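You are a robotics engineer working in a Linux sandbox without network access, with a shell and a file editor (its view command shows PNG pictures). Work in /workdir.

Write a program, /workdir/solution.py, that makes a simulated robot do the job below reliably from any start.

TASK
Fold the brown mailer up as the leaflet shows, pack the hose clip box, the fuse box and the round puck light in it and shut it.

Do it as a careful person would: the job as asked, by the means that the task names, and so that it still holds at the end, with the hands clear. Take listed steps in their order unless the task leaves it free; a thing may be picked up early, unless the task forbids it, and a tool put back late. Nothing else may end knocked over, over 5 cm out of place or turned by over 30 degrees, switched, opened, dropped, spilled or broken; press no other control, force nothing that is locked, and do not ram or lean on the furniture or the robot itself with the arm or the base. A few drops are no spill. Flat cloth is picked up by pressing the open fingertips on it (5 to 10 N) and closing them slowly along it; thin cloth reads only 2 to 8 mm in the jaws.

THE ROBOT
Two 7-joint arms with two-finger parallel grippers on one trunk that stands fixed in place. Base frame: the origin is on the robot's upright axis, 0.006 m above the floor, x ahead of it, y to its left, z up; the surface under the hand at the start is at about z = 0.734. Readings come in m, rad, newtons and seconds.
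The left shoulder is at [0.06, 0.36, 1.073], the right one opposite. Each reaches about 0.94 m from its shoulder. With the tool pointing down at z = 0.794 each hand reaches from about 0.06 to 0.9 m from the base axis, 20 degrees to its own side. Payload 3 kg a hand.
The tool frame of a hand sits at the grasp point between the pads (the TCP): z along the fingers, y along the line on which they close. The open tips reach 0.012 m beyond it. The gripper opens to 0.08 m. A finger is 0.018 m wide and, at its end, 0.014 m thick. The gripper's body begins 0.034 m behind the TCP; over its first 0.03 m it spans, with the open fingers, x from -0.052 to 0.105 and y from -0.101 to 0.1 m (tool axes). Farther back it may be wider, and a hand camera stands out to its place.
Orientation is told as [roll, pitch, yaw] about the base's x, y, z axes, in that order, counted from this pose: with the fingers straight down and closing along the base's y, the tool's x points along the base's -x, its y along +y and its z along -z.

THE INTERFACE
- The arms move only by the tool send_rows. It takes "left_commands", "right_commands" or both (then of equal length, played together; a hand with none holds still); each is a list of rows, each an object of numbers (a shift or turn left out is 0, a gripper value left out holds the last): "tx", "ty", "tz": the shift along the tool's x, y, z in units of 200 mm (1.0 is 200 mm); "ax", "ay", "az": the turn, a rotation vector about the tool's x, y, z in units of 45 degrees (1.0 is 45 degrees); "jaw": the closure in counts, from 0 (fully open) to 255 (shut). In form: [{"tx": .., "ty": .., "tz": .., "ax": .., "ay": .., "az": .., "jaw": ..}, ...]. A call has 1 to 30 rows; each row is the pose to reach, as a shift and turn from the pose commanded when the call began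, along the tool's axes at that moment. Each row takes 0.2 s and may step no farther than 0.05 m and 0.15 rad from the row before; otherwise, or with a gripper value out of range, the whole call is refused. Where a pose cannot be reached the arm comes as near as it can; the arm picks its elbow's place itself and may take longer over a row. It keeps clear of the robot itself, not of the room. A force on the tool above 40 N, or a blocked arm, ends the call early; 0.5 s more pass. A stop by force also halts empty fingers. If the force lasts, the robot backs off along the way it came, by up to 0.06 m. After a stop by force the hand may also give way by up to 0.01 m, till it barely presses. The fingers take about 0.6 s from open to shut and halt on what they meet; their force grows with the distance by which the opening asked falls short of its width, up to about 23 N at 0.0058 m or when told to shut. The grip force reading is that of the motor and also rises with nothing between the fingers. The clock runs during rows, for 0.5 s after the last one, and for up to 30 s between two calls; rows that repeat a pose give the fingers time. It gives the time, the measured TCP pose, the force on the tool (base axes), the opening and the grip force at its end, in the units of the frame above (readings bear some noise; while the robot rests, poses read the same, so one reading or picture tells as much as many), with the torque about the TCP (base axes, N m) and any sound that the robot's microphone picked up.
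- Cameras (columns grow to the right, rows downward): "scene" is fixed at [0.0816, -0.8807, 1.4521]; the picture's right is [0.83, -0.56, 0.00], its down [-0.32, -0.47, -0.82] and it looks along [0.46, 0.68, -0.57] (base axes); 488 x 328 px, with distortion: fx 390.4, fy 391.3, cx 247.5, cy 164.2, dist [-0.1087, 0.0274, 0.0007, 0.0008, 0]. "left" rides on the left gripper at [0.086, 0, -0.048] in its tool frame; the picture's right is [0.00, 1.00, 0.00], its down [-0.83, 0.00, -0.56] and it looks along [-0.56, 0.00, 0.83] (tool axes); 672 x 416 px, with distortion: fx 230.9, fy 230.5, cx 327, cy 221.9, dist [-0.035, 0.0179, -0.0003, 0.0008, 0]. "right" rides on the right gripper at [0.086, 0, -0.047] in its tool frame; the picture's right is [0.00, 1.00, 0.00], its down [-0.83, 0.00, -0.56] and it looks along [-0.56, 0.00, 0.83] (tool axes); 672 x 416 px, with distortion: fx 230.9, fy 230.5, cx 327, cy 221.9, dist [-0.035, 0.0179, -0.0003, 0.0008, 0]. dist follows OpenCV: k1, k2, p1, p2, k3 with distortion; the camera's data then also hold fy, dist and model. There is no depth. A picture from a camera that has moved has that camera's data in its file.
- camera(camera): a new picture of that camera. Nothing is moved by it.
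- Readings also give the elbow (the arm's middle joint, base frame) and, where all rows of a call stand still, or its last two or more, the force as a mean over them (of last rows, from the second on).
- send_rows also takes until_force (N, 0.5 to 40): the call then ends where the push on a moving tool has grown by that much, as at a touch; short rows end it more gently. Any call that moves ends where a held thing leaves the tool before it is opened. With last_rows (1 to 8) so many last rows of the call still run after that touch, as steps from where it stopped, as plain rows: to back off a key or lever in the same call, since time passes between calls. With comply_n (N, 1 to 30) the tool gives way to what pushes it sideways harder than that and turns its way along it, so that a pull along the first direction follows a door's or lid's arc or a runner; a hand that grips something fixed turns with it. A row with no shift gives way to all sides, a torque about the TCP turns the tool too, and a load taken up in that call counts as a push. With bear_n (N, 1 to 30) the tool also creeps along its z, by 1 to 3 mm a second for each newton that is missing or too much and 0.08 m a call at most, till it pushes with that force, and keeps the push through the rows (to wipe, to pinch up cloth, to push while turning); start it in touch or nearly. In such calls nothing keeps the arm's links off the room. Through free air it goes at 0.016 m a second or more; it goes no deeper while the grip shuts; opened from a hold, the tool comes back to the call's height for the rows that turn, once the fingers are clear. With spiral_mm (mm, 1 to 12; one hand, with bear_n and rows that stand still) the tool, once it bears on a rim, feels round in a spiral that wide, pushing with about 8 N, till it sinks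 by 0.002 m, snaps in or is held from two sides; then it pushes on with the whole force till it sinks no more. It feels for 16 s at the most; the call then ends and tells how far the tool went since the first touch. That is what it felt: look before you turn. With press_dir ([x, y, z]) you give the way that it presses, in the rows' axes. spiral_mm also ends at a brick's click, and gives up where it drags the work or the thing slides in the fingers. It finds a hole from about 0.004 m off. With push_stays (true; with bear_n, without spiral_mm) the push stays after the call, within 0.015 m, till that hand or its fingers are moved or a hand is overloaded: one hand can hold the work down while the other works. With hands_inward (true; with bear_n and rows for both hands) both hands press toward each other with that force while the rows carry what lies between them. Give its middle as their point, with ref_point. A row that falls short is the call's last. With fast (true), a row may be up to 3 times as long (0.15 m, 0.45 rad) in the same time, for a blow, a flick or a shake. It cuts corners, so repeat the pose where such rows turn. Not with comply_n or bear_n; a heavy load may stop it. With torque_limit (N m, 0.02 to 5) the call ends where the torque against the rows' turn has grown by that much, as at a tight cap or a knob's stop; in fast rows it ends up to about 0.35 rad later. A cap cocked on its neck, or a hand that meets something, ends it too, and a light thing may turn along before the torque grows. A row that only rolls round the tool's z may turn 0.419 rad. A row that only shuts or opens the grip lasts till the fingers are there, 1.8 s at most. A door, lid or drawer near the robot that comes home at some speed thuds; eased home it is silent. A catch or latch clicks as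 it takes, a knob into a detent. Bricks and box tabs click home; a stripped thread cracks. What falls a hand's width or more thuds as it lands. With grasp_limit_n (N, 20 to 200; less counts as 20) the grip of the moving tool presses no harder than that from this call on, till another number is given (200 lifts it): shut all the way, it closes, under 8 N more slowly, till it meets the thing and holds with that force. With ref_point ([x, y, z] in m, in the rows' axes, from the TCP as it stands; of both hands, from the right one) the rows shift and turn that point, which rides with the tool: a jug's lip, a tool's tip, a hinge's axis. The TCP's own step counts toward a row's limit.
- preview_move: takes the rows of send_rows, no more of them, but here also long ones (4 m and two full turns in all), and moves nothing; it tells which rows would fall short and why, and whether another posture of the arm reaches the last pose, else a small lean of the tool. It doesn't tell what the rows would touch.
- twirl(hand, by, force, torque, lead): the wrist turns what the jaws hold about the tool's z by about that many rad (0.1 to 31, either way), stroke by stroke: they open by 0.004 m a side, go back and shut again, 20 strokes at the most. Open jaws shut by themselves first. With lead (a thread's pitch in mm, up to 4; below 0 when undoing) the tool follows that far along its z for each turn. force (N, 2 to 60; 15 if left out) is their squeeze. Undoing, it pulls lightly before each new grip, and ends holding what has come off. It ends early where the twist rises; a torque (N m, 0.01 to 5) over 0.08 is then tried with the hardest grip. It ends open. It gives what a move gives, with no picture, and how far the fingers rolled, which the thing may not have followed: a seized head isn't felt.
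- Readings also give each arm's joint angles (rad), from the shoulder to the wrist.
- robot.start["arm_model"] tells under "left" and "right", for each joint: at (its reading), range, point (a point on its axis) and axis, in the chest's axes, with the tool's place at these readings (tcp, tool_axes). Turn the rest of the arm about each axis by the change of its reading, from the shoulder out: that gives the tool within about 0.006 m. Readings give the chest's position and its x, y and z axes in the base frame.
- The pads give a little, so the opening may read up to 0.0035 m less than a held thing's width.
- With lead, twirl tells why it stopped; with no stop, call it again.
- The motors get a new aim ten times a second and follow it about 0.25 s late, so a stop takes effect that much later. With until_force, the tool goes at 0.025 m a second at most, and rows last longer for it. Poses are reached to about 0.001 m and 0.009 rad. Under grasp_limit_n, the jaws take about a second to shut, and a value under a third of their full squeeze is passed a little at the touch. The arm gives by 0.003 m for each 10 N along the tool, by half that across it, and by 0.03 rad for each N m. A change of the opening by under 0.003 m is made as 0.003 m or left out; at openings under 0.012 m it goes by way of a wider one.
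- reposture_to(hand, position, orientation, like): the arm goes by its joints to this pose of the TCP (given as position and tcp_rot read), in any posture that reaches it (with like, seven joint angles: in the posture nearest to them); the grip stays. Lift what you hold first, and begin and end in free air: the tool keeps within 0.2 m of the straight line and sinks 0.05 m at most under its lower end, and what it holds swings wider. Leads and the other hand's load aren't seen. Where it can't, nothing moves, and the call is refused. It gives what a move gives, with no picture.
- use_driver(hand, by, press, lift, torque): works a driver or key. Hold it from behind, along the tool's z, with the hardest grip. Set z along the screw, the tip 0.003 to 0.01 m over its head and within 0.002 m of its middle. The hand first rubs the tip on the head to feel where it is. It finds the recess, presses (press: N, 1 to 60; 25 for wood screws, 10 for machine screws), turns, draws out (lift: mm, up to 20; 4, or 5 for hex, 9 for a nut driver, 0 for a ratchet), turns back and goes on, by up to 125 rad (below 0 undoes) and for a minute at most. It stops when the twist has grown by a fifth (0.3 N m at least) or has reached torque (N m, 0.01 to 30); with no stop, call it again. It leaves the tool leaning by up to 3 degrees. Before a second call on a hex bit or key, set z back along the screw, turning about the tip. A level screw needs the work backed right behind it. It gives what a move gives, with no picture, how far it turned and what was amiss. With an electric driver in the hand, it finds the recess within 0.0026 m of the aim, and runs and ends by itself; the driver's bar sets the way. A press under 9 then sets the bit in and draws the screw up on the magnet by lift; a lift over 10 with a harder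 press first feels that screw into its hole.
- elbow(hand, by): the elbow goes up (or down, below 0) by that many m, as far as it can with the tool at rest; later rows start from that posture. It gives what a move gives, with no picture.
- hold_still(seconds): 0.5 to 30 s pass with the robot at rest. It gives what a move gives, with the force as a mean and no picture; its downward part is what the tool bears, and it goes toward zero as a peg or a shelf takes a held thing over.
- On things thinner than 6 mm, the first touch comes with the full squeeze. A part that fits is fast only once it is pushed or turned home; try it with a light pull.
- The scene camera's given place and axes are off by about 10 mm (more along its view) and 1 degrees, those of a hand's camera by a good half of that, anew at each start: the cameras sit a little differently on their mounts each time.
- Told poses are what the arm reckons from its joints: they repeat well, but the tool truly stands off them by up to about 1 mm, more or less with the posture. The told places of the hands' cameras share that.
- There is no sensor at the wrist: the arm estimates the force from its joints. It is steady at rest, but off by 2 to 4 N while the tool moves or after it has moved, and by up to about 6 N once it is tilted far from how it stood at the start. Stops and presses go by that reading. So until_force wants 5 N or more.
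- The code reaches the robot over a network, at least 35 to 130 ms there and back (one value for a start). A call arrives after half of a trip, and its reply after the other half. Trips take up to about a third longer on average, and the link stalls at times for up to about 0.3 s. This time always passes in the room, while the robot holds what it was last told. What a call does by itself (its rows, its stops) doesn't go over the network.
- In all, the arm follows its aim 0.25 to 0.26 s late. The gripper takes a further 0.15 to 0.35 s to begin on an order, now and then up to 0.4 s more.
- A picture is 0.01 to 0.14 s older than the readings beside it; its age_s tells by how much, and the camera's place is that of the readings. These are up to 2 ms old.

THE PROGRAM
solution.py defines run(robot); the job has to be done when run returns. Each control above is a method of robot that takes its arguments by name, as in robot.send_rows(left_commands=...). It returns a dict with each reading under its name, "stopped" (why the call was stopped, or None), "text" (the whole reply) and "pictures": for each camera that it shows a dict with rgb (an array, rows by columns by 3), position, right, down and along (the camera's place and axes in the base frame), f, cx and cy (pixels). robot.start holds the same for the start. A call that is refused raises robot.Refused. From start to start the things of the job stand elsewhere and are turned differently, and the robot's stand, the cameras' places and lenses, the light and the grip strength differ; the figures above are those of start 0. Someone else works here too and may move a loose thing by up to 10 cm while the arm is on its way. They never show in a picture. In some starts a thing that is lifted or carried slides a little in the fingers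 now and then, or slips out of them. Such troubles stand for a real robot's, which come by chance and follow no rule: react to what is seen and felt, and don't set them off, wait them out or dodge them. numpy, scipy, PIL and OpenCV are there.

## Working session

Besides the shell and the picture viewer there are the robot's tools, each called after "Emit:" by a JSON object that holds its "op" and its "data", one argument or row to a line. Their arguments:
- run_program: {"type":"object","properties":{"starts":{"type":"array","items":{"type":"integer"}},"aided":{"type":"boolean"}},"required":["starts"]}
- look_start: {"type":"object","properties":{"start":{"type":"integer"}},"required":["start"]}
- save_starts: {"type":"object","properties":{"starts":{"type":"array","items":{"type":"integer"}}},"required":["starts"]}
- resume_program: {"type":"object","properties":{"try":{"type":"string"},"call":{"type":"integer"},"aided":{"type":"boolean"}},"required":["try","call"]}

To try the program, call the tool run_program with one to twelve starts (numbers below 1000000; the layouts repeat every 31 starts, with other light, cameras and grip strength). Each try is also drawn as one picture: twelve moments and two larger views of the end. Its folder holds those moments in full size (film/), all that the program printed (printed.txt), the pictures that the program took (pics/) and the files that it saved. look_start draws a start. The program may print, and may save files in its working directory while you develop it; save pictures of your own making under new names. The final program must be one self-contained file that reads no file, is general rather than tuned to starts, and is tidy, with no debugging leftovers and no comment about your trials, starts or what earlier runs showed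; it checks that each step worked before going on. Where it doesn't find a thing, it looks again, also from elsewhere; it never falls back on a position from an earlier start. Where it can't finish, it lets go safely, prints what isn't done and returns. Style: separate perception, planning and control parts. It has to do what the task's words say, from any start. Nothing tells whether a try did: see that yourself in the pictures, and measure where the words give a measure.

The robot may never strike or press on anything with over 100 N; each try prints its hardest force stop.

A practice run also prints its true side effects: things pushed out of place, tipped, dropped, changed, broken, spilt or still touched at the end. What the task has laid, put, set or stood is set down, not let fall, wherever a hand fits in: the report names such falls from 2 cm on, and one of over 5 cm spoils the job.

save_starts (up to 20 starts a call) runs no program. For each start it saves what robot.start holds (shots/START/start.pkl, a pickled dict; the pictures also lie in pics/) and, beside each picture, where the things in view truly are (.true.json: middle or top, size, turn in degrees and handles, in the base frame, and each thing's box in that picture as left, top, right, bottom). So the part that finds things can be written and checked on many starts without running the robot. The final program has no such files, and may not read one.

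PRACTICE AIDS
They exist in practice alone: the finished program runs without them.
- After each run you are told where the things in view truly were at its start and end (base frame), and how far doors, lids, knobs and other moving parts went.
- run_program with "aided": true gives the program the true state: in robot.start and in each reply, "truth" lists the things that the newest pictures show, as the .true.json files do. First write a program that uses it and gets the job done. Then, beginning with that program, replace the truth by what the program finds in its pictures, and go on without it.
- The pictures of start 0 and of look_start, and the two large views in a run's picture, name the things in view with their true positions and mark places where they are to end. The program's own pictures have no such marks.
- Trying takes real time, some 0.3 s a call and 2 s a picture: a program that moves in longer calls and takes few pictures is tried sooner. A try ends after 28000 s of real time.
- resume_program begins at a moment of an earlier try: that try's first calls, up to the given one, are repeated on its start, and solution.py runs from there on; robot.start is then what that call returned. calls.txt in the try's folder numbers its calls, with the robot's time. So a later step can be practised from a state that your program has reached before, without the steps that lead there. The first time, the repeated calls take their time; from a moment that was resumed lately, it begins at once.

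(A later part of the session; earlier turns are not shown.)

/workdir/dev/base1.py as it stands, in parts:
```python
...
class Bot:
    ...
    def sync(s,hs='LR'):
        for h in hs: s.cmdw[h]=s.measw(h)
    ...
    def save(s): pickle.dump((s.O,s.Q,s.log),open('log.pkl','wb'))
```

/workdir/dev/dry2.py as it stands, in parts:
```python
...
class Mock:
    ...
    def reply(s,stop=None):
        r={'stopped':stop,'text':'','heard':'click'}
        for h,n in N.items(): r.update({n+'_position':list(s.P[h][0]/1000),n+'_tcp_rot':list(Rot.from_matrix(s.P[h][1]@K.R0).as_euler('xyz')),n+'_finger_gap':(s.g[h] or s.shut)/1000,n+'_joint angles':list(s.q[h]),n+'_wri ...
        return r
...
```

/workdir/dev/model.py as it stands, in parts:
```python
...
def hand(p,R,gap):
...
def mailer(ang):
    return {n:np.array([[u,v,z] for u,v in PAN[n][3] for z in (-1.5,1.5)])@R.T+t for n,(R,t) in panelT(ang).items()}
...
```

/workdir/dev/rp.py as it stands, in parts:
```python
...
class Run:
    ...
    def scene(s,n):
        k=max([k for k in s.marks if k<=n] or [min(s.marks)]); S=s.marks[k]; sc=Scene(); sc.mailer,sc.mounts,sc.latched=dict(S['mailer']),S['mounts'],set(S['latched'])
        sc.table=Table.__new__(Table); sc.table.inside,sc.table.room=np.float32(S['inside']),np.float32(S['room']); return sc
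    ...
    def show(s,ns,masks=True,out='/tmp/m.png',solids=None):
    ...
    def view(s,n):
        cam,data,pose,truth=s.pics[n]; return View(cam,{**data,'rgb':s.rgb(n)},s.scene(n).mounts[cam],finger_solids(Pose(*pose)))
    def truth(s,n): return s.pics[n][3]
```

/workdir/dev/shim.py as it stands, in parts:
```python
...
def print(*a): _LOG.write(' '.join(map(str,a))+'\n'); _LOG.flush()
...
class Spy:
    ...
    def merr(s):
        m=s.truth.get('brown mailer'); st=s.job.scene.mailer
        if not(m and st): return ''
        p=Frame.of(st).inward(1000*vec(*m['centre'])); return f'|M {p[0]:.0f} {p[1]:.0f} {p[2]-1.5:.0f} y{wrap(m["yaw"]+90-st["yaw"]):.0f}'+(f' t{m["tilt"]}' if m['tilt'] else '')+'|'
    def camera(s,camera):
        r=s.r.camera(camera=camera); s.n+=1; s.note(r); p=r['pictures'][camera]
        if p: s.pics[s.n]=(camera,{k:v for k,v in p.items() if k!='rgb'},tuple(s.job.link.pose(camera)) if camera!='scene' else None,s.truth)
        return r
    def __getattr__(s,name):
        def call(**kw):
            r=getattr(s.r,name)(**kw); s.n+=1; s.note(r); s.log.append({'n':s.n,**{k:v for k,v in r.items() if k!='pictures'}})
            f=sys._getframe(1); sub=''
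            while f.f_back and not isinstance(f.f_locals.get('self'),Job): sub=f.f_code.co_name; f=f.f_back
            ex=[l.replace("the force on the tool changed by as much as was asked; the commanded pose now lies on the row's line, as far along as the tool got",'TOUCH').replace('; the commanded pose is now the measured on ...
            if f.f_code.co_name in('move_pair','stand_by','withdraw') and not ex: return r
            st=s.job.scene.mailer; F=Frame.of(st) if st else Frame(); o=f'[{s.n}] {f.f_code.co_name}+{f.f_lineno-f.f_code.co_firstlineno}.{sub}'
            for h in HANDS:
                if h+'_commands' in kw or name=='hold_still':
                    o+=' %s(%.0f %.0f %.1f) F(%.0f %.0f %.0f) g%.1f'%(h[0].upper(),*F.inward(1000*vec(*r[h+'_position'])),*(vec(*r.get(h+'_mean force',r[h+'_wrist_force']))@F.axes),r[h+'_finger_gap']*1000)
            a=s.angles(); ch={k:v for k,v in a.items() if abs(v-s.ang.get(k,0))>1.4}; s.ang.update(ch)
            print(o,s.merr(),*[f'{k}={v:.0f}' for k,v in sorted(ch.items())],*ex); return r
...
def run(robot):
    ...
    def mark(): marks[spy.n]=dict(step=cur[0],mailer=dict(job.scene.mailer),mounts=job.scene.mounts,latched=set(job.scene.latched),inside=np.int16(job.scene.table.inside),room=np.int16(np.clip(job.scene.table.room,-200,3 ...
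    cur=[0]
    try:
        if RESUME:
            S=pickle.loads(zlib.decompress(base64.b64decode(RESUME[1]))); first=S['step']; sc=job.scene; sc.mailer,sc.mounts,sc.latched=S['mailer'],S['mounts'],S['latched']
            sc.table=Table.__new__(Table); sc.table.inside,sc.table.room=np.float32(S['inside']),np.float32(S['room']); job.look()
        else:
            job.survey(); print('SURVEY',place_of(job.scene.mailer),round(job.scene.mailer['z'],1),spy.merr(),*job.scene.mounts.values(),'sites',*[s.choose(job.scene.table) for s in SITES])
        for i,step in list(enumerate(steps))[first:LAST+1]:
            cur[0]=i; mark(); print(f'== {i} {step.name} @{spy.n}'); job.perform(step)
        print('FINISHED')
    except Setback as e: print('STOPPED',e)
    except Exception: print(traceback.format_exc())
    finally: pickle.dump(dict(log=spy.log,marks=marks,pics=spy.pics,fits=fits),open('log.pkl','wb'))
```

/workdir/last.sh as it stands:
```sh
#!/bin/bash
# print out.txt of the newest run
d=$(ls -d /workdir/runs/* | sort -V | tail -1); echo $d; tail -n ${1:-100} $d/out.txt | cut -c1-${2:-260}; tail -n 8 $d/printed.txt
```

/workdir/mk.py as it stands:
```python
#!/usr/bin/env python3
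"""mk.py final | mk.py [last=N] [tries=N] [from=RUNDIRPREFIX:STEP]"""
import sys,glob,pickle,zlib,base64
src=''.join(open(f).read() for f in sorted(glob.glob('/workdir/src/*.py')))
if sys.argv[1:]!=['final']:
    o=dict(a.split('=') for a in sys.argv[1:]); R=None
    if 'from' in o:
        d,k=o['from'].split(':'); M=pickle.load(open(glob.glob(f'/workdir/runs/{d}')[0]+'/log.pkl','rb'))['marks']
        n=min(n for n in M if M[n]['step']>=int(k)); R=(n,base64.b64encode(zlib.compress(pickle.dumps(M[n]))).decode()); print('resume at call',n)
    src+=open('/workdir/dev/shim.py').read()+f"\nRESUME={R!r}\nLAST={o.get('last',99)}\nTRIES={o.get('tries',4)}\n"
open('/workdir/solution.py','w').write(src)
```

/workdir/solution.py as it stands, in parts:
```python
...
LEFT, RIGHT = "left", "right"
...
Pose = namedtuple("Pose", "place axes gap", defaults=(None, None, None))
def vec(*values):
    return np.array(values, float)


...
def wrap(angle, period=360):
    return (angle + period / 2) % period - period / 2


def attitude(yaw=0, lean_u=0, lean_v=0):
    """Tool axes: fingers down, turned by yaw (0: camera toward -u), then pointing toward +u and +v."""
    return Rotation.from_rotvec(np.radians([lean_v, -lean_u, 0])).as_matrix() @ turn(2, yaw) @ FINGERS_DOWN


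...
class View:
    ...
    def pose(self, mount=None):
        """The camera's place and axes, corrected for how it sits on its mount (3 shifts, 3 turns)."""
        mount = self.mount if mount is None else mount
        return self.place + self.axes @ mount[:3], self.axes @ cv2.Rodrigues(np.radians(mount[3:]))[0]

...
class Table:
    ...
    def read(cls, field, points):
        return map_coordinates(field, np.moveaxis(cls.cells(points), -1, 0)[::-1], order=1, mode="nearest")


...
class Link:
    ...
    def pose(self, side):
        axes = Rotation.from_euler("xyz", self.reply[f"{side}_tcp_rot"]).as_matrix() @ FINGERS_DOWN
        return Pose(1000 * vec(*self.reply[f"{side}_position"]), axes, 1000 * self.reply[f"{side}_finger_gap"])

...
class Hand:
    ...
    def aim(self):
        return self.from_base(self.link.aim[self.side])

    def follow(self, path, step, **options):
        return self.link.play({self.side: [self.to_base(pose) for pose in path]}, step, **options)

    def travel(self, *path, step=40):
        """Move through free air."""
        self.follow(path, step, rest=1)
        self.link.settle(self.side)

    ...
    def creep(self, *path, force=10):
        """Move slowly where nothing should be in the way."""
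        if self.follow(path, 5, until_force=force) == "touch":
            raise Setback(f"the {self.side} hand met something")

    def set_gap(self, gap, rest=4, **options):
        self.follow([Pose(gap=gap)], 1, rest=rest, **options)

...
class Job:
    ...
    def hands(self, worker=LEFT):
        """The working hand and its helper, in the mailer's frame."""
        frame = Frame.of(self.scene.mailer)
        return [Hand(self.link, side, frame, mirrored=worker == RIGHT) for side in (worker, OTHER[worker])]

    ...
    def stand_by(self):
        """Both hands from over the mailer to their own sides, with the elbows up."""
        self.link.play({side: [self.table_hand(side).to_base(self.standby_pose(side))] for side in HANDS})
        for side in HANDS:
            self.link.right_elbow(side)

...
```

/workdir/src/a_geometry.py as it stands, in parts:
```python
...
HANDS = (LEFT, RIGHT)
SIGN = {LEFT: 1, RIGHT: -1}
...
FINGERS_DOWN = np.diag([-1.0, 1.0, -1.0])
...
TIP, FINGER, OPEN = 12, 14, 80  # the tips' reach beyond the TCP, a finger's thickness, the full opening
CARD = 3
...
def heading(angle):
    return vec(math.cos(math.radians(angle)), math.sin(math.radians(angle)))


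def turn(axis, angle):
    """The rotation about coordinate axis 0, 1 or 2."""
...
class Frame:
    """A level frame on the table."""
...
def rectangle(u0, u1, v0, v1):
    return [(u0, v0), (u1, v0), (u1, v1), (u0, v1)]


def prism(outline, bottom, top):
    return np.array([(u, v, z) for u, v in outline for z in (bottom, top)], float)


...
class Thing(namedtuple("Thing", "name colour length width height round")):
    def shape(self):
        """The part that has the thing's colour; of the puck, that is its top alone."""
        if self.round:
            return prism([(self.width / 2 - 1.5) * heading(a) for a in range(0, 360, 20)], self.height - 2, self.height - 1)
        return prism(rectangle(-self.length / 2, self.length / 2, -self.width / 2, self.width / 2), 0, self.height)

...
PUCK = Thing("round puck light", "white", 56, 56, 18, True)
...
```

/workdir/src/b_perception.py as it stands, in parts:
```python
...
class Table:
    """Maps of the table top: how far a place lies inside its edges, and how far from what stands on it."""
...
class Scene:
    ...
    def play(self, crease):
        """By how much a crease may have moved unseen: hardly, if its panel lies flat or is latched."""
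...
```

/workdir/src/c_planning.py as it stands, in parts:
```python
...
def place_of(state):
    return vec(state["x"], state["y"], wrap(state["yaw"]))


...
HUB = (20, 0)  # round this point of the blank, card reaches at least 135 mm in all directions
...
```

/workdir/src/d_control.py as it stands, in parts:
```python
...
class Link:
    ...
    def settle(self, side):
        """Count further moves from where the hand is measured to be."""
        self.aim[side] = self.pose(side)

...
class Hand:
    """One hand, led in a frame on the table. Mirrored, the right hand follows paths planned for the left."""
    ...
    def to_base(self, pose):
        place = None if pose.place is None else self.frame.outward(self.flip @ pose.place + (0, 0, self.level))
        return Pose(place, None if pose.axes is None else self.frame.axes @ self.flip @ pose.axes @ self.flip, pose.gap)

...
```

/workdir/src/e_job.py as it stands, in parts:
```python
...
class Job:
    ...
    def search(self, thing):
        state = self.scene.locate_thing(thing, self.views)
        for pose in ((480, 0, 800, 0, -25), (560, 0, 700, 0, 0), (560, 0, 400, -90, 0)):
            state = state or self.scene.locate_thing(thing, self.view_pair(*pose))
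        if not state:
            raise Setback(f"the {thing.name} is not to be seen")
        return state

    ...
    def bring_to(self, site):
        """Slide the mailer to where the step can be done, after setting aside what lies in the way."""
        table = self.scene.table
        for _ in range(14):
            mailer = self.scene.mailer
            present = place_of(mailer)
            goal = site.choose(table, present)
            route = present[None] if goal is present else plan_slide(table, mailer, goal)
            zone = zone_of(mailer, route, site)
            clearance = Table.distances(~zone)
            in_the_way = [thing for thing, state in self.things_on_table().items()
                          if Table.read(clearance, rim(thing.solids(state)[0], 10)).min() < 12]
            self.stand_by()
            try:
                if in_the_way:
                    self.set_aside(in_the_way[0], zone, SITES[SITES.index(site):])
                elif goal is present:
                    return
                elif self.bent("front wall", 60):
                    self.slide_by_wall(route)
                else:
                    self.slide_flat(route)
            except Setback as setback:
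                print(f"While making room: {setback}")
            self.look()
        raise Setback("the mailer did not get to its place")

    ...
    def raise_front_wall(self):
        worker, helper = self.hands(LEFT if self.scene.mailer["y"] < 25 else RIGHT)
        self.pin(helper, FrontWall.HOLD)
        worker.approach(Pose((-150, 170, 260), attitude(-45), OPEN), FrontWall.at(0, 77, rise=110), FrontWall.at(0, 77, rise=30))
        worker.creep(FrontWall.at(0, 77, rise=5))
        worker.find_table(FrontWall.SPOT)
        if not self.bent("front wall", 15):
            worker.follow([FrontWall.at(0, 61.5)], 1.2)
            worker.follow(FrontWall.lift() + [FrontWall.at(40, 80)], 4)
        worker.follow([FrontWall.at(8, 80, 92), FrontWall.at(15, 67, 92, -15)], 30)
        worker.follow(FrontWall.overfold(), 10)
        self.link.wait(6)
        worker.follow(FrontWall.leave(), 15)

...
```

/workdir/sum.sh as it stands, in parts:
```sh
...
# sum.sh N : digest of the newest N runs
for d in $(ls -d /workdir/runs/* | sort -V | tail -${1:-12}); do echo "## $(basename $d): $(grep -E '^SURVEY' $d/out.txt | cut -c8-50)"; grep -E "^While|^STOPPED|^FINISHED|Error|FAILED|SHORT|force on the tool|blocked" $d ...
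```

```bash
cd /workdir && grep -E "slide_flat\+1[359]" runs/053_start[0136]/out.txt | sed -e 's/runs.053_//; s/.out.txt//; s/the force on the tool passed its limit at/LIMIT/; s/ (the readings.*//; s/slide_flat//' | cut -c1-170; grep -h -E "pin\+[34]" runs/053_start[026]/out.txt | cut -c1-100; grep -h find_table runs/053*/out.txt | cut -c1-75 | awk '{print $2,$5}' | sort | tr '\n' ' ' | sed 's/.find_table//g; s/raise_front_wall+5/F/g; s/roll_side+7/S/g; s/ease_tuck+5/T/g'
```

```text
start0:[46] +13.play L(21 130 18.6) F(0 -0 0) g0.0 R(20 -130 19.0) F(-1 0 1) g0.0 |M -0 -0 -0 y0|
start0:[47] +15.play L(21 130 14.7) F(-1 3 9) g0.0 R(20 -130 15.4) F(-1 -2 8) g0.0 |M -0 -0 -0 y0|
start0:[48] +19.play L(24 130 15.2) F(0 0 0) g1.5 R(23 -130 15.3) F(-0 1 -0) g0.0 |M 3 -0 -0 y0| stopped in row 3 (left hand): LIMIT 46 N
start0:[62] +13.play L(19 130 19.4) F(-0 -2 1) g0.4 R(22 -130 19.0) F(1 0 0) g0.0 |M -0 -0 -0 y0|
start0:[63] +15.play L(19 130 15.1) F(-2 0 8) g0.4 R(21 -130 15.1) F(-0 -2 9) g0.0 |M -0 -0 -0 y0|
start0:[64] +19.play L(106 140 15.1) F(-4 -1 9) g0.0 R(109 -119 15.5) F(-3 0 8) g0.0 |M 82 9 -0 y0|
start1:[58] +13.play L(4 128 20.0) F(1 -0 3) g0.0 R(35 -128 19.4) F(-0 0 -2) g0.0 |M 1 -1 -0 y0|
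start1:[59] +15.play L(4 128 15.0) F(-2 1 7) g0.0 R(35 -128 14.9) F(-3 -2 9) g0.0 |M 1 -1 -0 y0|
start1:[60] +19.play L(-33 139 15.0) F(6 -4 12) g0.0 R(57 -104 15.2) F(-3 -3 10) g0.0 |M -7 12 -0 y12|
start3:[57] +13.play L(-103 -40 19.1) F(0 2 2) g0.0 R(143 42 19.3) F(1 -1 1) g0.0 |M -1 -0 -0 y-0|
start3:[58] +15.play L(-103 -40 14.7) F(1 -0 8) g0.0 R(143 42 14.7) F(3 1 8) g0.0 |M -1 -0 -0 y-0|
start3:[59] +19.play L(51 -159 14.8) F(-5 4 9) g0.0 R(114 93 14.6) F(8 1 13) g0.0 |M 57 -44 -0 y46|
start3:[74] +13.play L(-96 59 19.4) F(1 -0 0) g0.0 R(135 -59 19.7) F(1 1 1) g0.0 |M 0 0 -0 y-0|
start3:[75] +15.play L(-96 60 14.9) F(-1 -1 9) g0.0 R(135 -59 14.8) F(2 -2 8) g0.0 |M 0 0 -0 y-0|
start3:[76] +19.play L(-86 -112 15.0) F(-2 3 9) g0.0 R(139 18 14.8) F(4 -6 10) g0.0 |M 4 -43 -0 y40|
start3:[91] +13.play L(-37 116 20.2) F(1 -1 2) g0.0 R(75 -117 19.8) F(1 -0 2) g0.1 |M 0 -0 -0 y-0|
start3:[92] +15.play L(-36 116 14.8) F(-1 -1 7) g0.0 R(76 -117 14.7) F(1 -2 7) g0.1 |M 1 1 -0 y-0|
start3:[93] +19.play L(-78 83 15.2) F(2 -2 1) g0.0 R(123 -84 14.7) F(-2 -3 4) g0.0 |M 1 -12 -0 y22| stopped in row 11 (right hand): LIMIT 40 N
start3:[107] +13.play L(-12 125 19.2) F(1 -2 2) g0.0 R(53 -128 18.1) F(0 -0 2) g0.0 |M 0 1 -0 y-0|
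start3:[108] +15.play L(-12 125 14.9) F(-1 -1 8) g0.0 R(53 -127 14.7) F(-2 -4 8) g0.0 |M 0 1 -0 y-0|
start3:[109] +19.play L(-24 121 15.6) F(0 -1 1) g0.0 R(66 -121 15.1) F(-1 0 0) g0.0 |M -2 -2 -0 y7| stopped in row 4 (right hand): LIMIT 40 N
start3:[123] +13.play L(-6 126 19.1) F(0 -1 1) g0.0 R(45 -127 19.7) F(-0 -0 -0) g0.0 |M 0 0 -0 y0|
start3:[124] +15.play L(-6 126 14.9) F(-3 -0 9) g0.0 R(46 -127 14.6) F(1 -3 8) g0.0 |M 0 0 -0 y0|
start3:[125] +19.play L(-50 105 14.9) F(5 3 11) g0.0 R(96 -109 14.7) F(-3 -6 12) g0.0 |M 1 -10 -0 y19|
start6:[29] +13.play L(51 127 18.7) F(-0 -0 1) g0.0 R(-11 -126 19.6) F(-2 2 -1) g0.0 |M -0 -1 -1 y0|
start6:[30] +15.play L(51 127 14.6) F(-1 3 9) g0.0 R(-11 -126 14.7) F(-6 1 9) g0.0 |M -0 -1 -1 y0|
start6:[31] +19.play L(53 126 15.1) F(-0 0 1) g2.3 R(-12 -126 15.0) F(-2 2 -0) g0.0 |M -0 -1 -1 y0| stopped in row 3 (left hand): LIMIT 40 N
start6:[47] +13.play L(50 125 20.0) F(0 -0 1) g0.0 R(-11 -126 18.6) F(-1 1 -1) g0.0 |M 0 -1 -1 y-0|
start6:[48] +15.play L(50 125 14.6) F(-1 2 9) g0.0 R(-11 -126 14.8) F(-4 -0 8) g0.0 |M 0 -1 -1 y-0|
start6:[49] +19.play L(69 121 14.8) F(-0 0 1) g6.9 R(-13 -125 14.8) F(-1 1 -1) g0.0 |M 6 -0 -1 y-4| stopped in row 5 (left hand): LIMIT 40 N
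start6:[63] +13.play L(47 126 19.0) F(0 -1 0) g0.0 R(-6 -126 19.3) F(-3 0 -1) g0.0 |M 0 -0 -1 y-0|
start6:[64] +15.play L(47 126 14.7) F(-1 2 9) g0.0 R(-6 -126 14.8) F(-6 -1 9) g0.0 |M 0 -0 -1 y-0|
start6:[65] +19.play L(68 123 14.9) F(1 -1 -0) g0.0 R(-10 -125 14.8) F(-1 3 -1) g0.0 |M 4 0 -1 y-4| stopped in row 6 (left hand): LIMIT 40 N
start6:[79] +13.play L(41 128 19.6) F(1 -1 2) g0.0 R(-2 -128 18.3) F(0 2 -1) g0.0 |M -0 -0 -1 y0|
start6:[80] +15.play L(40 128 14.9) F(-1 -0 7) g0.0 R(-2 -128 14.6) F(-3 0 9) g0.0 |M -0 -0 -1 y0|
start6:[81] +19.play L(105 113 14.8) F(-3 2 10) g0.0 R(-16 -118 14.8) F(1 -3 9) g0.0 |M 20 6 -1 y-15|
[77] pin+3.creep R(32 -68 21.5) F(1 1 2) g79.4 |M -0 -1 -0 y-0|
[78] pin+4.bear R(31 -68 17.4) F(0 -3 19) g79.4 |M -0 -1 -0 y-0|
[101] pin+3.creep R(190 -55 20.9) F(1 -1 -0) g79.4 |M 0 -1 -0 y-0|
[102] pin+4.bear R(191 -54 16.3) F(-4 -5 16) g79.4 |M 1 0 -0 y-0|
[122] pin+3.creep R(0 -215 20.8) F(1 -1 0) g79.4 |M -0 0 -0 y0|
[123] pin+4.bear R(0 -214 17.0) F(1 -1 2) g79.4 |M -0 0 -0 y0| stopped in row 3 (right hand): the fo
[132] pin+3.creep R(0 -215 21.1) F(0 1 -0) g79.4 |M -0 -0 -0 y0|
[133] pin+4.bear R(0 -214 16.4) F(-5 -4 18) g79.4 |M -0 -0 -0 y0|
[61] pin+3.creep R(32 -69 20.9) F(-1 0 -1) g79.7 |M 0 -1 -1 y-0|
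[62] pin+4.bear R(31 -68 16.7) F(-1 -2 18) g79.7 |M 0 -1 -1 y-0|
[85] pin+3.creep R(189 -54 21.4) F(-0 -1 -0) g79.7 |M -0 -0 -1 y0|
[86] pin+4.bear R(190 -53 15.4) F(-6 -5 17) g80.0 |M 1 1 -1 y0|
[105] pin+3.creep R(-0 -214 21.1) F(-0 -1 -0) g79.7 |M 0 -1 -1 y1|
[106] pin+4.bear R(1 -213 15.8) F(-5 -3 18) g79.7 |M 1 0 -1 y-0|
[94] pin+3.creep R(32 -68 21.0) F(-3 -1 0) g80.0 |M -0 -1 -1 y0|
[95] pin+4.bear R(31 -68 16.6) F(-3 -3 20) g80.0 |M -0 -1 -1 y0|
[149] pin+3.creep R(190 -54 21.3) F(-2 2 -1) g80.0 |M -0 -1 -1 y0|
[150] pin+4.bear R(191 -53 15.6) F(-7 -3 16) g79.9 |M 1 0 -1 y0|
[170] pin+3.creep R(0 -215 21.1) F(-1 0 -2) g80.0 |M -1 -1 -1 y-0|
[171] pin+4.bear R(0 -214 16.3) F(-2 -0 1) g80.0 |M -1 -1 -1 y-0| stopped in row 3 (right hand): the
[180] pin+3.creep R(0 -215 21.4) F(-2 1 -2) g80.0 |M -0 -0 -1 y-0|
[181] pin+4.bear R(-0 -214 15.8) F(-8 -3 17) g79.9 |M -0 -0 -1 y-0|
T 13.0) T 13.2) T 13.4) T 13.6) T 13.6) T 13.7) T 14.0) F 11.6) F 11.7) F 11.9) F 12.0) F 12.0) F 12.0) F 12.3) F 6.7) F 7.1) roll_side+6 11.6) roll_side+6 12.0) roll_side+6 12.2) roll_side+6 12.2) roll_side+6 12.3) roll_side+6 12.3) roll_side+6 12.4) roll_side+6 12.6) 
```

```bash
cd /workdir && python3 - <<'E'
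s=open('mk.py').read()
s=s.replace("open('/workdir/solution.py','w')","""    src+=open(o['exp']).read() if 'exp' in o else 'experiment=None\\n'
open('/workdir/solution.py','w')""")
open('mk.py','w').write(s)
s=open('dev/shim.py').read()
s=s.replace("        for i,step in list(","        if experiment: experiment(job,spy); return\n        for i,step in list(")
s=s.replace("            if f.f_code.co_name in('move_pair'","            if getattr(s,'quiet',0) and not ex: return r\n            if f.f_code.co_name in('move_pair'")
s=s.replace(".replace('; the commanded pose is now the measured one','')",".replace('; the commanded pose is now the measured one','').replace('the force on the tool passed its limit at','LIMIT').replace(' (the readings are from after the stop)','')")
s=s.replace("    def camera(s,camera):","""    def sync(s):
        m=s.truth['brown mailer']; s.job.scene.mailer.update(x=1000*m['centre'][0],y=1000*m['centre'][1],yaw=wrap(m['yaw']+90))
    def camera(s,camera):""")
open('dev/shim.py','w').write(s)
E
for s in 0 1 2 4 5 6 7; do grep -E "slide_by_wall\+(7|10)" runs/053_start$s/out.txt | sed -e 's/slide_by_wall//; s/ [LR](.*) g/ g/' | cut -c1-60 | paste -sd' ' | cut -c1-600; done
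mkdir -p exp; cat > exp/stick.py <<'E'
def experiment(job,spy):
    job.stand_by(); spy.quiet=1; first=True
    for name,v,lean,z,gap,lim in [('base',25,0,54,0,200),('v50',50,0,54,0,200),('lean',45,-12,54,0,200),('lim20',25,0,54,0,20),('gap2',25,0,54,1.7,200),('shallow',25,0,70,0,200)]:
        out=[]
        for k in range(4):
            spy.sync(); hand=job.hands(LEFT)[0]; axes=attitude(-90,0,lean)
            (hand.approach if first else hand.travel)(Pose((-65,v,110),axes,50)); first=False
            hand.creep(Pose((-65,v,z))); hand.set_gap(gap,8,grasp_limit_n=lim); g=hand.pose.gap; gf=job.link.reply['left_grasp_force']
            d=vec(-20,-68,0)*(1 if k%2==0 else -1)
            hand.follow([Pose(hand.aim.place+d)],10); a=1000*vec(*spy.truth['brown mailer']['centre']); e=spy.merr()
            hand.set_gap(45); b=1000*vec(*spy.truth['brown mailer']['centre']); st=np.linalg.norm(a-b)
            out.append(f'g{g:.1f} f{gf:.0f} {e} stuck {st:.0f}')
            if st>4:
                hand.follow([Pose(hand.aim.place-(0,0,8))],4,rest=2); hand.set_gap(60); c=1000*vec(*spy.truth['brown mailer']['centre']); out[-1]+=f' after push {np.linalg.norm(c-b):.0f}'
            hand.travel(Pose(hand.aim.place+(0,0,50)),step=10)
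        print(name,*out,sep='') if 0 else print(name,' ; '.join(out))
E
./mk.py from=051_start8:9 exp=exp/stick.py
```

```text
[177] +7.play g3.0 |M 67 -20 -0 y2| B=80 [178] +10.set_gap g45.2 |M 67 -20 -0 y2| F=83 [279] +7.play g2.7 |M -53 61 1 y-5| [280] +10.set_gap g44.8 |M -33 59 1 y-5| [308] +7.play g3.0 |M 29 26 7 y-110 t3| lid=-2 [309] +10.set_gap g44.8 |M 30 26 -0 y-110|
[100] +7.play g3.0 |M -82 17 1 y3| [101] +10.set_gap g44.6 |M -82 17 -0 y3| F=83 [160] +7.play g3.0 |M 87 -41 -0 y0| B=78 [161] +10.set_gap g44.9 |M 87 -41 -0 y0| F=83 [279] +7.play g2.5 |M -19 24 -0 y-0| [280] +10.set_gap g45.3 |M -40 24 -0 y-0|
[149] +7.play g2.9 |M 62 -16 -1 y-1| B=79 [150] +10.set_gap g44.5 |M 62 -16 -1 y-1| F=84 [250] +7.play g2.9 |M 2 62 -1 y-0| [251] +10.set_gap g45.1 |M 1 61 -1 y-0|
[217] +7.play g2.4 |M -20 17 0 y2| [218] +10.set_gap g44.9 |M -20 17 -1 y2| F=83 [277] +7.play g2.4 |M 78 -20 -1 y-0| B=77 [278] +10.set_gap g44.9 |M 97 -21 -1 y-0| F=83 [292] +7.play g2.9 |M -20 0 -1 y0| [293] +10.set_gap g44.4 |M -20 0 -1 y0| F=83 [393] +7.play g2.9 |M 9 141 -1 y-1| [394] +10.set_gap g44.9 |M 9 141 -1 y-1|
[150] +7.play g2.7 |M -22 22 -0 y3| [151] +10.set_gap g45.2 |M -22 22 -0 y3| F=83 [226] +7.play g2.7 |M 86 -40 -0 y1| B=77 [227] +10.set_gap g44.5 |M 86 -40 -0 y1| F=83 [328] +7.play g2.7 |M -23 41 -0 y-5| [329] +10.set_gap g45.2 |M -24 41 -0 y-5|
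[137] +7.play g2.9 |M -13 18 0 y-3| [138] +10.set_gap g44.7 |M -14 18 -1 y-3| F=83 [223] +7.play g2.7 |M 97 -39 -1 y-0| B=75 [224] +10.set_gap g45.1 |M 97 -40 -1 y-0| F=83 [342] +7.play g2.9 |M -42 41 -1 y0| [343] +10.set_gap g44.7 |M -43 41 -1 y0|
[134] +7.play g2.9 |M 76 -18 1 y5| B=82 [135] +10.set_gap g44.9 |M 76 -18 1 y5| F=83 [250] +7.play g2.7 |M -8 25 1 y-2| [251] +10.set_gap g44.7 |M -29 25 1 y-2|
resume at call 336
```

Emit:
{"op": "resume_program", "data": {
  "try": "051_start8",
  "call": 336,
  "aided": true
}}

```text
start 8: the program ran to its end; ended at 1115 s after 158 calls; force stops 0; side effects: none; picture: runs/054_start8/film.png
truly, at the start (base frame, m): brown mailer middle [0.459, 0.024, 0.746], turned -94.0 degrees; hose clip box middle [0.568, -0.336, 0.754], turned -102.0 degrees; brown mailer inside top [0.463, 0.024, 0.747], turned -94.0 degrees; fuse box middle [0.518, 0.345, 0.753], turned -89.0 degrees; round puck light middle [0.598, 0.283, 0.753], turned -36.0 degrees; brown mailer right wall top middle [0.447, -0.15, 0.746], turned to 0.0 degrees (shut 90.0, open 0.0); brown mailer right inner wall middle [0.445, -0.187, 0.746], turned to 0.0 degrees (shut 90.0, open 0.0); brown mailer right back ear middle [0.547, -0.11, 0.746], turned to 0.0 degrees (shut 90.0, open 0.0); brown mailer right outer wall middle [0.45, -0.113, 0.746], turned to 0.0 degrees (shut 90.0, open 0.0); brown mailer left inner wall middle [0.473, 0.236, 0.746], turned to 0.0 degrees (shut 90.0, open 0.0); brown mailer right lid wing middle [0.646, -0.106, 0.746], turned to 0.0 degrees (shut 90.0, open 0.0); brown mailer left wall top middle [0.47, 0.199, 0.746], turned to 0.0 degrees (shut 90.0, open 0.0); brown mailer right front ear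 middle [0.354, -0.098, 0.746], turned to -0.0 degrees (shut 90.0, open 0.0); brown mailer left back ear middle [0.564, 0.147, 0.746], turned to 0.0 degrees (shut 90.0, open 0.0); brown mailer left outer wall middle [0.468, 0.162, 0.746], turned to 0.0 degrees (shut 90.0, open 0.0); brown mailer back wall middle [0.557, 0.018, 0.746], turned to -0.0 degrees (shut 90.0, open 0.0)
truly, at the end (base frame, m): brown mailer middle [0.434, 0.148, 0.746], turned -92.0 degrees; hose clip box middle [0.568, -0.336, 0.754], turned -102.0 degrees; brown mailer inside top [0.438, 0.148, 0.747], turned -92.0 degrees; fuse box middle [0.52, 0.471, 0.753], turned -89.0 degrees; round puck light middle [0.702, 0.34, 0.754], turned -35.0 degrees; brown mailer front wall middle [0.371, 0.15, 0.78], turned to 90.2 degrees (shut 90.0, open 0.0); brown mailer left wall top middle [0.438, 0.248, 0.814], turned to 87.5 degrees (shut 90.0, open 0.0); brown mailer left front ear middle [0.403, 0.249, 0.779], turned to 89.6 degrees (shut 90.0, open 0.0); brown mailer left inner wall middle [0.438, 0.244, 0.781], turned to 91.8 degrees (shut 90.0, open 0.0); brown mailer lid middle [0.499, 0.145, 0.876], turned to -0.1 degrees (shut 90.0, open 0.0); brown mailer left outer wall middle [0.438, 0.251, 0.78], turned to 89.6 degrees (shut 90.0, open 0.0); brown mailer right wall top middle [0.431, 0.048, 0.814], turned to 87.6 degrees (shut 90.0, open 0.0); brown mailer left back ear middle [0.473, 0.247, 0.779], turned to 89.6 degrees (shut 90.0, open 0.0); brown mailer back wall middle [0.499, 0.146, 0.78], turned to 89.7 degrees (shut 90.0, open 0.0); brown mailer tuck flap middle [0.489, 0.146, 0.967], turned to 19.9 degrees (shut 90.0, open 0.0); brown mailer left lid wing middle [0.504, 0.263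, 0.877], turned to -0.1 degrees (shut 90.0, open 0.0)
truly, parts that move: brown mailer right wall top turns from 90 (shut) to 0 (open) degrees: 0 at the start, 0 to 88 on the way, 87.6 at the end; brown mailer right inner wall turns from 90 (shut) to 0 (open) degrees: 0 at the start, 0 to 91.8 on the way, 91.8 at the end; brown mailer right back ear turns from 90 (shut) to 0 (open) degrees: 0 at the start, 0 to 0 on the way, 0 at the end; brown mailer right outer wall turns from 90 (shut) to 0 (open) degrees: 0 at the start, 0 to 89.6 on the way, 89.6 at the end; brown mailer left inner wall turns from 90 (shut) to 0 (open) degrees: 0 at the start, 0 to 91.8 on the way, 91.8 at the end; brown mailer right lid wing turns from 90 (shut) to 0 (open) degrees: 0 at the start, 0 to 0.2 on the way, 0.2 at the end; brown mailer left wall top turns from 90 (shut) to 0 (open) degrees: 0 at the start, 0 to 87.9 on the way, 87.5 at the end; brown mailer right front ear turns from 90 (shut) to 0 (open) degrees: -0 at the start, -0 to -0 on the way, -0 at the end
```

```bash
cd /workdir && ./last.sh 30 300
```

```text
/workdir/runs/054_start8
  [339] SEE2  [541.9 146.7  -1.7] |M -1 -1 -0 y-0| 251/1.00 Rt=81(88)
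base g2.8 f41 |M -21 -70 1 y0| stuck 1 ; g2.5 f42 |M 20 68 -0 y0| stuck 3 ; g2.4 f41 |M -22 -68 -0 y0| stuck 19 after push 0 ; g2.8 f42 |M 20 68 -0 y0| stuck 1
v50 g2.4 f41 |M -21 -69 -0 y0| stuck 21 after push 0 ; g2.4 f41 |M 20 69 -0 y0| stuck 21 after push 0 ; g2.8 f41 |M -22 -68 -0 y0| stuck 1 ; g2.8 f41 |M 20 69 -0 y0| stuck 0
lean g2.9 f42 |M -21 -69 -0 y0| stuck 0 ; g2.9 f41 |M 19 69 -0 y0| stuck 1 ; g2.9 f41 |M -22 -68 -0 y0| stuck 0 ; g2.9 f41 |M 19 68 -0 y0| stuck 0
lim20 g2.9 f21 |M -21 -68 -0 y0| stuck 0 ; g2.9 f21 |M 20 68 -0 y0| stuck 0 ; g2.6 f21 |M -20 -68 -0 y0| stuck 7 after push 0 ; g2.9 f21 |M 19 69 -0 y0| stuck 1
gap2 g3.0 f6 |M -21 -68 -0 y0| stuck 0 ; g2.9 f6 |M 19 68 -0 y0| stuck 11 after push 0 ; g3.0 f6 |M -22 -68 -0 y0| stuck 0 ; g3.0 f7 |M 18 67 -0 y0| stuck 1
shallow g2.4 f41 |M -22 -68 -0 y0| stuck 1 ; g2.4 f41 |M 19 69 -0 y0| stuck 0 ; g2.3 f41 |M -21 -68 -0 y0| stuck 0 ; g2.3 f41 |M 20 68 -0 y0| stuck 1
```

```bash
cd /workdir && python3 - <<'E'
import glob,re,numpy as np
for f in sorted(glob.glob('runs/053*/out.txt')):
    last=None; g=None; o=[]
    for l in open(f):
        m=re.search(r'SEE2  \[\s*(\S+)\s+(\S+)',l)
        if 'bear_down' in l: g=re.search(r' g(\S+)',l).group(1)
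        if m:
            p=np.array([float(m.group(1)),float(m.group(2))])
            if g: o.append(f'{g}:{np.linalg.norm(p-last):.0f}')
            last=p; g=None
    print(*o)
E
cat > exp/slide.py <<'E'
def experiment(job,spy):
    job.stand_by(); spy.quiet=1; first=True; L=job.link
    for name,gap,lean,force,step in [('shut10',0,0,10,12),('g20',20,0,10,12),('g20f5',20,0,5,12),('g20lean',20,6,6,12),('g20pos',20,0,0,12),('g20poslean',20,6,0,12),('g20pos slow',20,0,0,5)]:
        out=[]
        for k in range(4):
            spy.sync(); p=place_of(job.scene.mailer); route=np.linspace(p,vec(450,10,-10) if k%2==0 else vec(425,0,28),10)
            across = -(route[0, 2] + route[-1, 2]) / 2
            spots = {side: Pose((*(HUB + 130 * heading(across + 90 * s)), TIP + CARD), attitude(across - 90 * s)@turn(1,lean), gap) for side, s in SIGN.items()}
            def paths(places, rise=0):
                frames = [Frame(*place, job.scene.mailer["z"] + rise) for place in places]
                return {side: [Hand(L, side, frame).to_base(spot) for frame in frames] for side, spot in spots.items()}
            try:
                if first: L.play(paths(route[:1],300)); first=False
                L.play(paths(route[:1],25),rest=2)
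                for h in HANDS: L.settle(h)
                L.play(paths(route[:1],4),5)
                if force:
                    L.play({side: [Pose()] for side in HANDS}, rest=8, bear_n=force)
                    for h in HANDS: L.settle(h)
                    L.play(paths(route,lean*0.16),step,bear_n=force)
                else:
                    L.play(paths(route[:1],-1.5+lean*0.16),1); L.play(paths(route,-1.5+lean*0.16),step)
                F=L.reply['left_wrist_force'],L.reply['right_wrist_force']
                spy.sync(); out.append(f'{place_of(job.scene.mailer)-route[-1]} F{F[0][2]:.0f},{F[1][2]:.0f}')
            except Setback as e: out.append('STOP')
            L.play({h:[Pose(L.aim[h].place+(0,0,25))] for h in HANDS},15)
        print(name,' ; '.join(out))
E
./mk.py from=053_start6:0 exp=exp/slide.py
```

```text
3.0:1 3.0:1 3.0:2 3.0:2 3.0:3
3.0:1 3.0:1 3.0:2 3.0:1 3.0:2
2.9:1 2.9:1 2.9:0 2.9:2 2.9:2

2.9:0 2.9:0 2.9:1 2.9:1 2.9:2
2.7:2 2.7:1 2.7:2 2.7:1 2.7:1
2.9:1 2.9:1 2.9:2 2.9:1 2.9:1
3.0:1 2.9:2 2.9:5 3.0:2 3.0:1
resume at call 25
```

Emit:
{"op": "resume_program", "data": {
  "try": "053_start6",
  "call": 25,
  "aided": true
}}

```text
start 6: the program ran to its end; ended at 303 s after 147 calls; force stops 3, the hardest at 40 N; side effects: none; picture: runs/055_start6/film.png
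truly, at the start (base frame, m): brown mailer middle [0.423, 0.0, 0.745], turned -62.0 degrees; hose clip box middle [0.567, -0.311, 0.753], turned -10.0 degrees; brown mailer inside top [0.426, 0.002, 0.747], turned -62.0 degrees; fuse box middle [0.58, 0.318, 0.753], turned -108.0 degrees; round puck light middle [0.424, 0.33, 0.753], turned -140.0 degrees; brown mailer right back ear middle [0.568, -0.069, 0.745], turned to 0.0 degrees (shut 90.0, open 0.0); brown mailer right inner wall middle [0.522, -0.187, 0.745], turned to 0.0 degrees (shut 90.0, open 0.0); brown mailer right wall top middle [0.505, -0.155, 0.745], turned to 0.0 degrees (shut 90.0, open 0.0); brown mailer right outer wall middle [0.487, -0.122, 0.745], turned to 0.0 degrees (shut 90.0, open 0.0); brown mailer right lid wing middle [0.65, -0.013, 0.745], turned to 0.0 degrees (shut 90.0, open 0.0); brown mailer left lid wing middle [0.54, 0.195, 0.745], turned to 0.0 degrees (shut 90.0, open 0.0); brown mailer back wall middle [0.51, 0.046, 0.745], turned to -0.0 degrees (shut 90.0, open 0.0); brown mailer right front ear middle [0.398, -0.159, 0.745], turned to -0.0 degrees (shut 90.0, open 0.0); mailer leaflet middle [0.813, -0.319, 0.877], turned -106.0 degrees; brown mailer tuck flap middle [0.677, 0.134, 0.745], turned to -0.0 degrees (shut 90.0, open 0.0); brown mailer lid middle [0.595, 0.091, 0.745], turned to -0.0 degrees (shut 90.0, open 0.0)
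truly, at the end (base frame, m): brown mailer middle [0.427, 0.002, 0.745], turned -74.0 degrees; hose clip box middle [0.567, -0.311, 0.753], turned -10.0 degrees; brown mailer inside top [0.431, 0.004, 0.747], turned -74.0 degrees; fuse box middle [0.58, 0.318, 0.753], turned -108.0 degrees; round puck light middle [0.424, 0.33, 0.753], turned -140.0 degrees; brown mailer right outer wall middle [0.464, -0.13, 0.745], turned to -0.0 degrees (shut 90.0, open 0.0); brown mailer left outer wall middle [0.39, 0.135, 0.745], turned to 0.0 degrees (shut 90.0, open 0.0); brown mailer left wall top middle [0.379, 0.171, 0.745], turned to 0.2 degrees (shut 90.0, open 0.0); brown mailer right wall top middle [0.474, -0.166, 0.745], turned to 0.2 degrees (shut 90.0, open 0.0); brown mailer left back ear middle [0.485, 0.153, 0.745], turned to 0.0 degrees (shut 90.0, open 0.0); brown mailer left inner wall middle [0.37, 0.206, 0.746], turned to 0.1 degrees (shut 90.0, open 0.0); brown mailer right back ear middle [0.555, -0.095, 0.745], turned to 0.0 degrees (shut 90.0, open 0.0); brown mailer right inner wall middle [0.484, -0.201, 0.746], turned to 0.0 degrees (shut 90.0, open 0.0); brown mailer right front ear middle [0.369, -0.148, 0.745], turned to 0.0 degrees (shut 90.0, open 0.0); brown mailer left front ear middle [0.299, 0.1, 0.745], turned to 0.0 degrees (shut 90.0, open 0.0); brown mailer back wall middle [0.521, 0.029, 0.745], turned to -0.0 degrees (shut 90.0, open 0.0)
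truly, parts that move: brown mailer right back ear turns from 90 (shut) to 0 (open) degrees: 0 at the start, 0 to 0 on the way, 0 at the end; brown mailer right inner wall turns from 90 (shut) to 0 (open) degrees: 0 at the start, 0 to 0 on the way, 0 at the end; brown mailer right wall top turns from 90 (shut) to 0 (open) degrees: 0 at the start, 0 to 0.2 on the way, 0.2 at the end; brown mailer right outer wall turns from 90 (shut) to 0 (open) degrees: 0 at the start, 0 to 0 on the way, -0 at the end; brown mailer right lid wing turns from 90 (shut) to 0 (open) degrees: 0 at the start, 0 to 0 on the way, 0 at the end; brown mailer left lid wing turns from 90 (shut) to 0 (open) degrees: 0 at the start, 0 to 0 on the way, 0 at the end; brown mailer back wall turns from 90 (shut) to 0 (open) degrees: -0 at the start, -0 to -0 on the way, -0 at the end; brown mailer right front ear turns from 90 (shut) to 0 (open) degrees: -0 at the start, -0 to -0 on the way, 0 at the end
```

```bash
cd /workdir && ./last.sh 30 220
```

```text
/workdir/runs/055_start6
  [28] SEE2  [422.7   0.4  27.8] |M 0 -1 -1 y0| 259/0.99
shut10 [-6.  2.  5.] F12,8 ; [ 1.  2. -5.] F10,10 ; [-6.  1.  6.] F11,10 ; [ 2.  2. -4.] F9,9
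[56] _run_module_as_main+25._run_code L(108 98 14.8) F(-0 -1 3) g20.0 R(-30 -121 14.9) F(0 1 3) g20.1 |M 8 5 -1 y-19| stopped in row 10 (left hand): LIMIT 40 N
[66] _run_module_as_main+25._run_code L(57 124 15.1) F(1 0 1) g20.0 R(-1 -129 14.8) F(-3 1 -1) g19.9 |M 3 1 -1 y-5| stopped in row 5 (left hand): LIMIT 40 N
g20 STOP ; [-4. -1. -6.] F9,10 ; STOP ; [-3.  0. -3.] F9,9
g20f5 [-24.   5.  13.] F4,5 ; [-1.  2. -8.] F5,6 ; [-20.   4.  12.] F4,4 ; [-2.  1. -8.] F5,3
g20lean [-19.   2.  12.] F8,5 ; [-2.  2. -7.] F6,5 ; [-26.   0.  16.] F4,8 ; [ 0.  4. -8.] F7,9
[116] _run_module_as_main+25._run_code L(68 119 15.0) F(0 -1 0) g20.0 R(-9 -130 15.0) F(-2 1 -2) g20.0 |M 5 -1 -1 y-7| stopped in row 7 (left hand): LIMIT 40 N
g20pos STOP ; [-3.  0. -4.] F6,7 ; [-7. -2. 12.] F7,2 ; [  1.   2. -11.] F4,3
g20poslean [-16.  -3.  13.] F4,2 ; [ 0.  1. -9.] F4,3 ; [-12.   1.   9.] F7,4 ; [  0.   4. -12.] F4,3
g20pos slow [-11.  -1.  11.] F8,3 ; [  1.   2. -11.] F4,3 ; [-11.  -1.  11.] F7,3 ; [  2.   3. -12.] F5,3
```

```bash
cd /workdir && sed -i "s/for name,gap,lean,force,step in .*/for name,gap,lean,force,step in [('a',20,6,12,12),('b',20,3,12,12),('c',0,6,12,12),('d',20,-6,12,12),('e',20,15,12,12),('f',20,6,16,12),('g',20,6,12,22),('h',20,6,12,6)]:/; s/lean\*0.16/abs(lean)*0.15/g; s/paths(route\[:1\],4),5/paths(route[:1],2+abs(lean)*0.15),5/" exp/slide.py && ./mk.py from=053_start6:0 exp=exp/slide.py
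```

```text
resume at call 25
```

Emit:
{"op": "resume_program", "data": {
  "try": "053_start6",
  "call": 25,
  "aided": true
}}

```text
start 6: the program ran to its end; ended at 340 s after 165 calls; force stops 4, the hardest at 40 N; side effects: none; picture: runs/056_start6/film.png
truly, at the start (base frame, m): brown mailer middle [0.423, 0.0, 0.745], turned -62.0 degrees; hose clip box middle [0.567, -0.311, 0.753], turned -10.0 degrees; brown mailer inside top [0.426, 0.002, 0.747], turned -62.0 degrees; fuse box middle [0.58, 0.318, 0.753], turned -108.0 degrees; round puck light middle [0.424, 0.33, 0.753], turned -140.0 degrees; brown mailer right back ear middle [0.568, -0.069, 0.745], turned to 0.0 degrees (shut 90.0, open 0.0); brown mailer right inner wall middle [0.522, -0.187, 0.745], turned to 0.0 degrees (shut 90.0, open 0.0); brown mailer right wall top middle [0.505, -0.155, 0.745], turned to 0.0 degrees (shut 90.0, open 0.0); brown mailer right outer wall middle [0.487, -0.122, 0.745], turned to 0.0 degrees (shut 90.0, open 0.0); brown mailer right lid wing middle [0.65, -0.013, 0.745], turned to 0.0 degrees (shut 90.0, open 0.0); brown mailer left lid wing middle [0.54, 0.195, 0.745], turned to 0.0 degrees (shut 90.0, open 0.0); brown mailer back wall middle [0.51, 0.046, 0.745], turned to -0.0 degrees (shut 90.0, open 0.0); brown mailer right front ear middle [0.398, -0.159, 0.745], turned to -0.0 degrees (shut 90.0, open 0.0); mailer leaflet middle [0.813, -0.319, 0.877], turned -106.0 degrees; brown mailer tuck flap middle [0.677, 0.134, 0.745], turned to -0.0 degrees (shut 90.0, open 0.0); brown mailer lid middle [0.595, 0.091, 0.745], turned to -0.0 degrees (shut 90.0, open 0.0)
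truly, at the end (base frame, m): brown mailer middle [0.426, 0.0, 0.745], turned -68.0 degrees; hose clip box middle [0.567, -0.311, 0.753], turned -10.0 degrees; brown mailer inside top [0.43, 0.002, 0.747], turned -68.0 degrees; fuse box middle [0.58, 0.318, 0.753], turned -108.0 degrees; round puck light middle [0.424, 0.33, 0.753], turned -140.0 degrees; brown mailer right outer wall middle [0.479, -0.127, 0.745], turned to -0.0 degrees (shut 90.0, open 0.0); brown mailer left outer wall middle [0.374, 0.127, 0.745], turned to -0.0 degrees (shut 90.0, open 0.0); brown mailer right wall top middle [0.493, -0.161, 0.745], turned to 0.2 degrees (shut 90.0, open 0.0); brown mailer left wall top middle [0.359, 0.162, 0.745], turned to 0.3 degrees (shut 90.0, open 0.0); brown mailer left back ear middle [0.466, 0.156, 0.745], turned to 0.0 degrees (shut 90.0, open 0.0); brown mailer right inner wall middle [0.507, -0.195, 0.746], turned to 0.0 degrees (shut 90.0, open 0.0); brown mailer left inner wall middle [0.345, 0.196, 0.746], turned to 0.1 degrees (shut 90.0, open 0.0); brown mailer right back ear middle [0.565, -0.082, 0.745], turned to 0.1 degrees (shut 90.0, open 0.0); brown mailer right front ear middle [0.386, -0.156, 0.745], turned to 0.0 degrees (shut 90.0, open 0.0); brown mailer left front ear middle [0.288, 0.082, 0.745], turned to 0.0 degrees (shut 90.0, open 0.0); brown mailer back wall middle [0.517, 0.038, 0.745], turned to 0.0 degrees (shut 90.0, open 0.0)
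truly, parts that move: brown mailer right back ear turns from 90 (shut) to 0 (open) degrees: 0 at the start, 0 to 0.1 on the way, 0.1 at the end; brown mailer right inner wall turns from 90 (shut) to 0 (open) degrees: 0 at the start, 0 to 0 on the way, 0 at the end; brown mailer right wall top turns from 90 (shut) to 0 (open) degrees: 0 at the start, 0 to 0.2 on the way, 0.2 at the end; brown mailer right outer wall turns from 90 (shut) to 0 (open) degrees: 0 at the start, 0 to 0 on the way, -0 at the end; brown mailer right lid wing turns from 90 (shut) to 0 (open) degrees: 0 at the start, 0 to 0 on the way, 0 at the end; brown mailer left lid wing turns from 90 (shut) to 0 (open) degrees: 0 at the start, 0 to 0 on the way, 0 at the end; brown mailer back wall turns from 90 (shut) to 0 (open) degrees: -0 at the start, -0 to -0 on the way, 0 at the end; brown mailer right front ear turns from 90 (shut) to 0 (open) degrees: -0 at the start, -0 to -0 on the way, 0 at the end
```

```bash
cd /workdir && ./last.sh 30 220; cat > /tmp/t4.py <<'E'
exec(open('/workdir/dev/rp.py').read())
r=Run('053_start3'); sc=r.scene(200); print([(x,float(Table.read(sc.table.inside,vec(x,10)[None])[0])) for x in range(300,380,10)]); print(sorted(r.pics)[:12])
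r.show([24,25],out='/tmp/a.png',masks=False,solids=[prism(rectangle(330,338,6,14),749,750)])
r=Run('053_start1'); v=r.view(399); pose=Pose(*r.pics[399][2])
so=[((PUCK.shape()-(0,0,10))+(2,0,-12))@(pose.axes@FINGERS_DOWN).T+pose.place]
r.show([399],solids=so,out='/tmp/b.png'); b=np.array(Image.open('/tmp/b.png'))
Image.fromarray(np.vstack([np.array(Image.open('/tmp/a.png')),np.hstack([b[:416],b[416:]])])).save('/tmp/m.png')
E
python3 /tmp/t4.py
```

```text
/workdir/runs/056_start6
  [28] SEE2  [422.9   0.4  27.9] |M -0 -0 -1 y0| 259/0.99
a [-7.  1.  8.] F11,10 ; [ 4.  3. -8.] F12,12 ; [-10.   1.   9.] F11,11 ; [ 0.  1. -6.] F14,13
[56] _run_module_as_main+25._run_code L(97 107 15.3) F(-1 1 2) g20.0 R(-21 -124 15.5) F(-1 0 -0) g19.7 |M 8 3 -1 y-16| stopped in row 9 (left hand): LIMIT 40 N
b STOP ; [-1.  1. -5.] F12,11 ; [-12.   2.  10.] F9,13 ; [-1.  1. -5.] F12,14
[80] _run_module_as_main+25._run_code L(46 128 15.8) F(1 -0 1) g0.0 R(-6 -128 15.9) F(-3 -2 1) g0.0 |M 0 0 -1 y0| stopped in row 2 (right hand): LIMIT 40 N
c [-4.  1.  5.] F8,12 ; STOP ; [0. 0. 1.] F13,12 ; [ 3.  2. -6.] F12,12
[105] _run_module_as_main+25._run_code L(47 126 16.0) F(1 -0 0) g20.0 R(2 -129 15.8) F(-3 0 -1) g20.0 |M 1 1 -1 y-4| stopped in row 4 (left hand): LIMIT 40 N
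d [-12.   0.  11.] F13,11 ; [-2.  1. -6.] F12,12 ; STOP ; [ 1.  0. -1.] F9,11
e [-9.  2.  9.] F11,12 ; [ 0.  2. -7.] F12,11 ; [-11.   1.   9.] F14,11 ; [ 0.  0. -6.] F12,11
[139] _run_module_as_main+25._run_code L(49 127 15.8) F(1 0 4) g20.0 R(-9 -127 15.6) F(-1 0 4) g20.0 |M 0 0 -1 y0| stopped in row 2 (right hand): LIMIT 40 N
f [-9.  1.  9.] F14,13 ; STOP ; [0. 2. 3.] F16,17 ; [ 2.  1. -6.] F15,16
g [-10.   1.  10.] F13,12 ; [-1.  0. -5.] F13,13 ; [-12.   1.   9.] F8,11 ; [-1. -1. -5.] F11,13
h [-8.  1.  7.] F12,11 ; [ 1.  1. -5.] F9,11 ; [-6.  1.  7.] F9,10 ; [ 1.  0. -6.] F11,13
[(300, -15.0), (310, -5.0), (320, 5.0), (330, 15.0), (340, 25.0), (350, 35.0), (360, 45.0), (370, 55.0)]
[3, 4, 6, 7, 18, 19, 21, 22, 24, 25, 28, 37]
```

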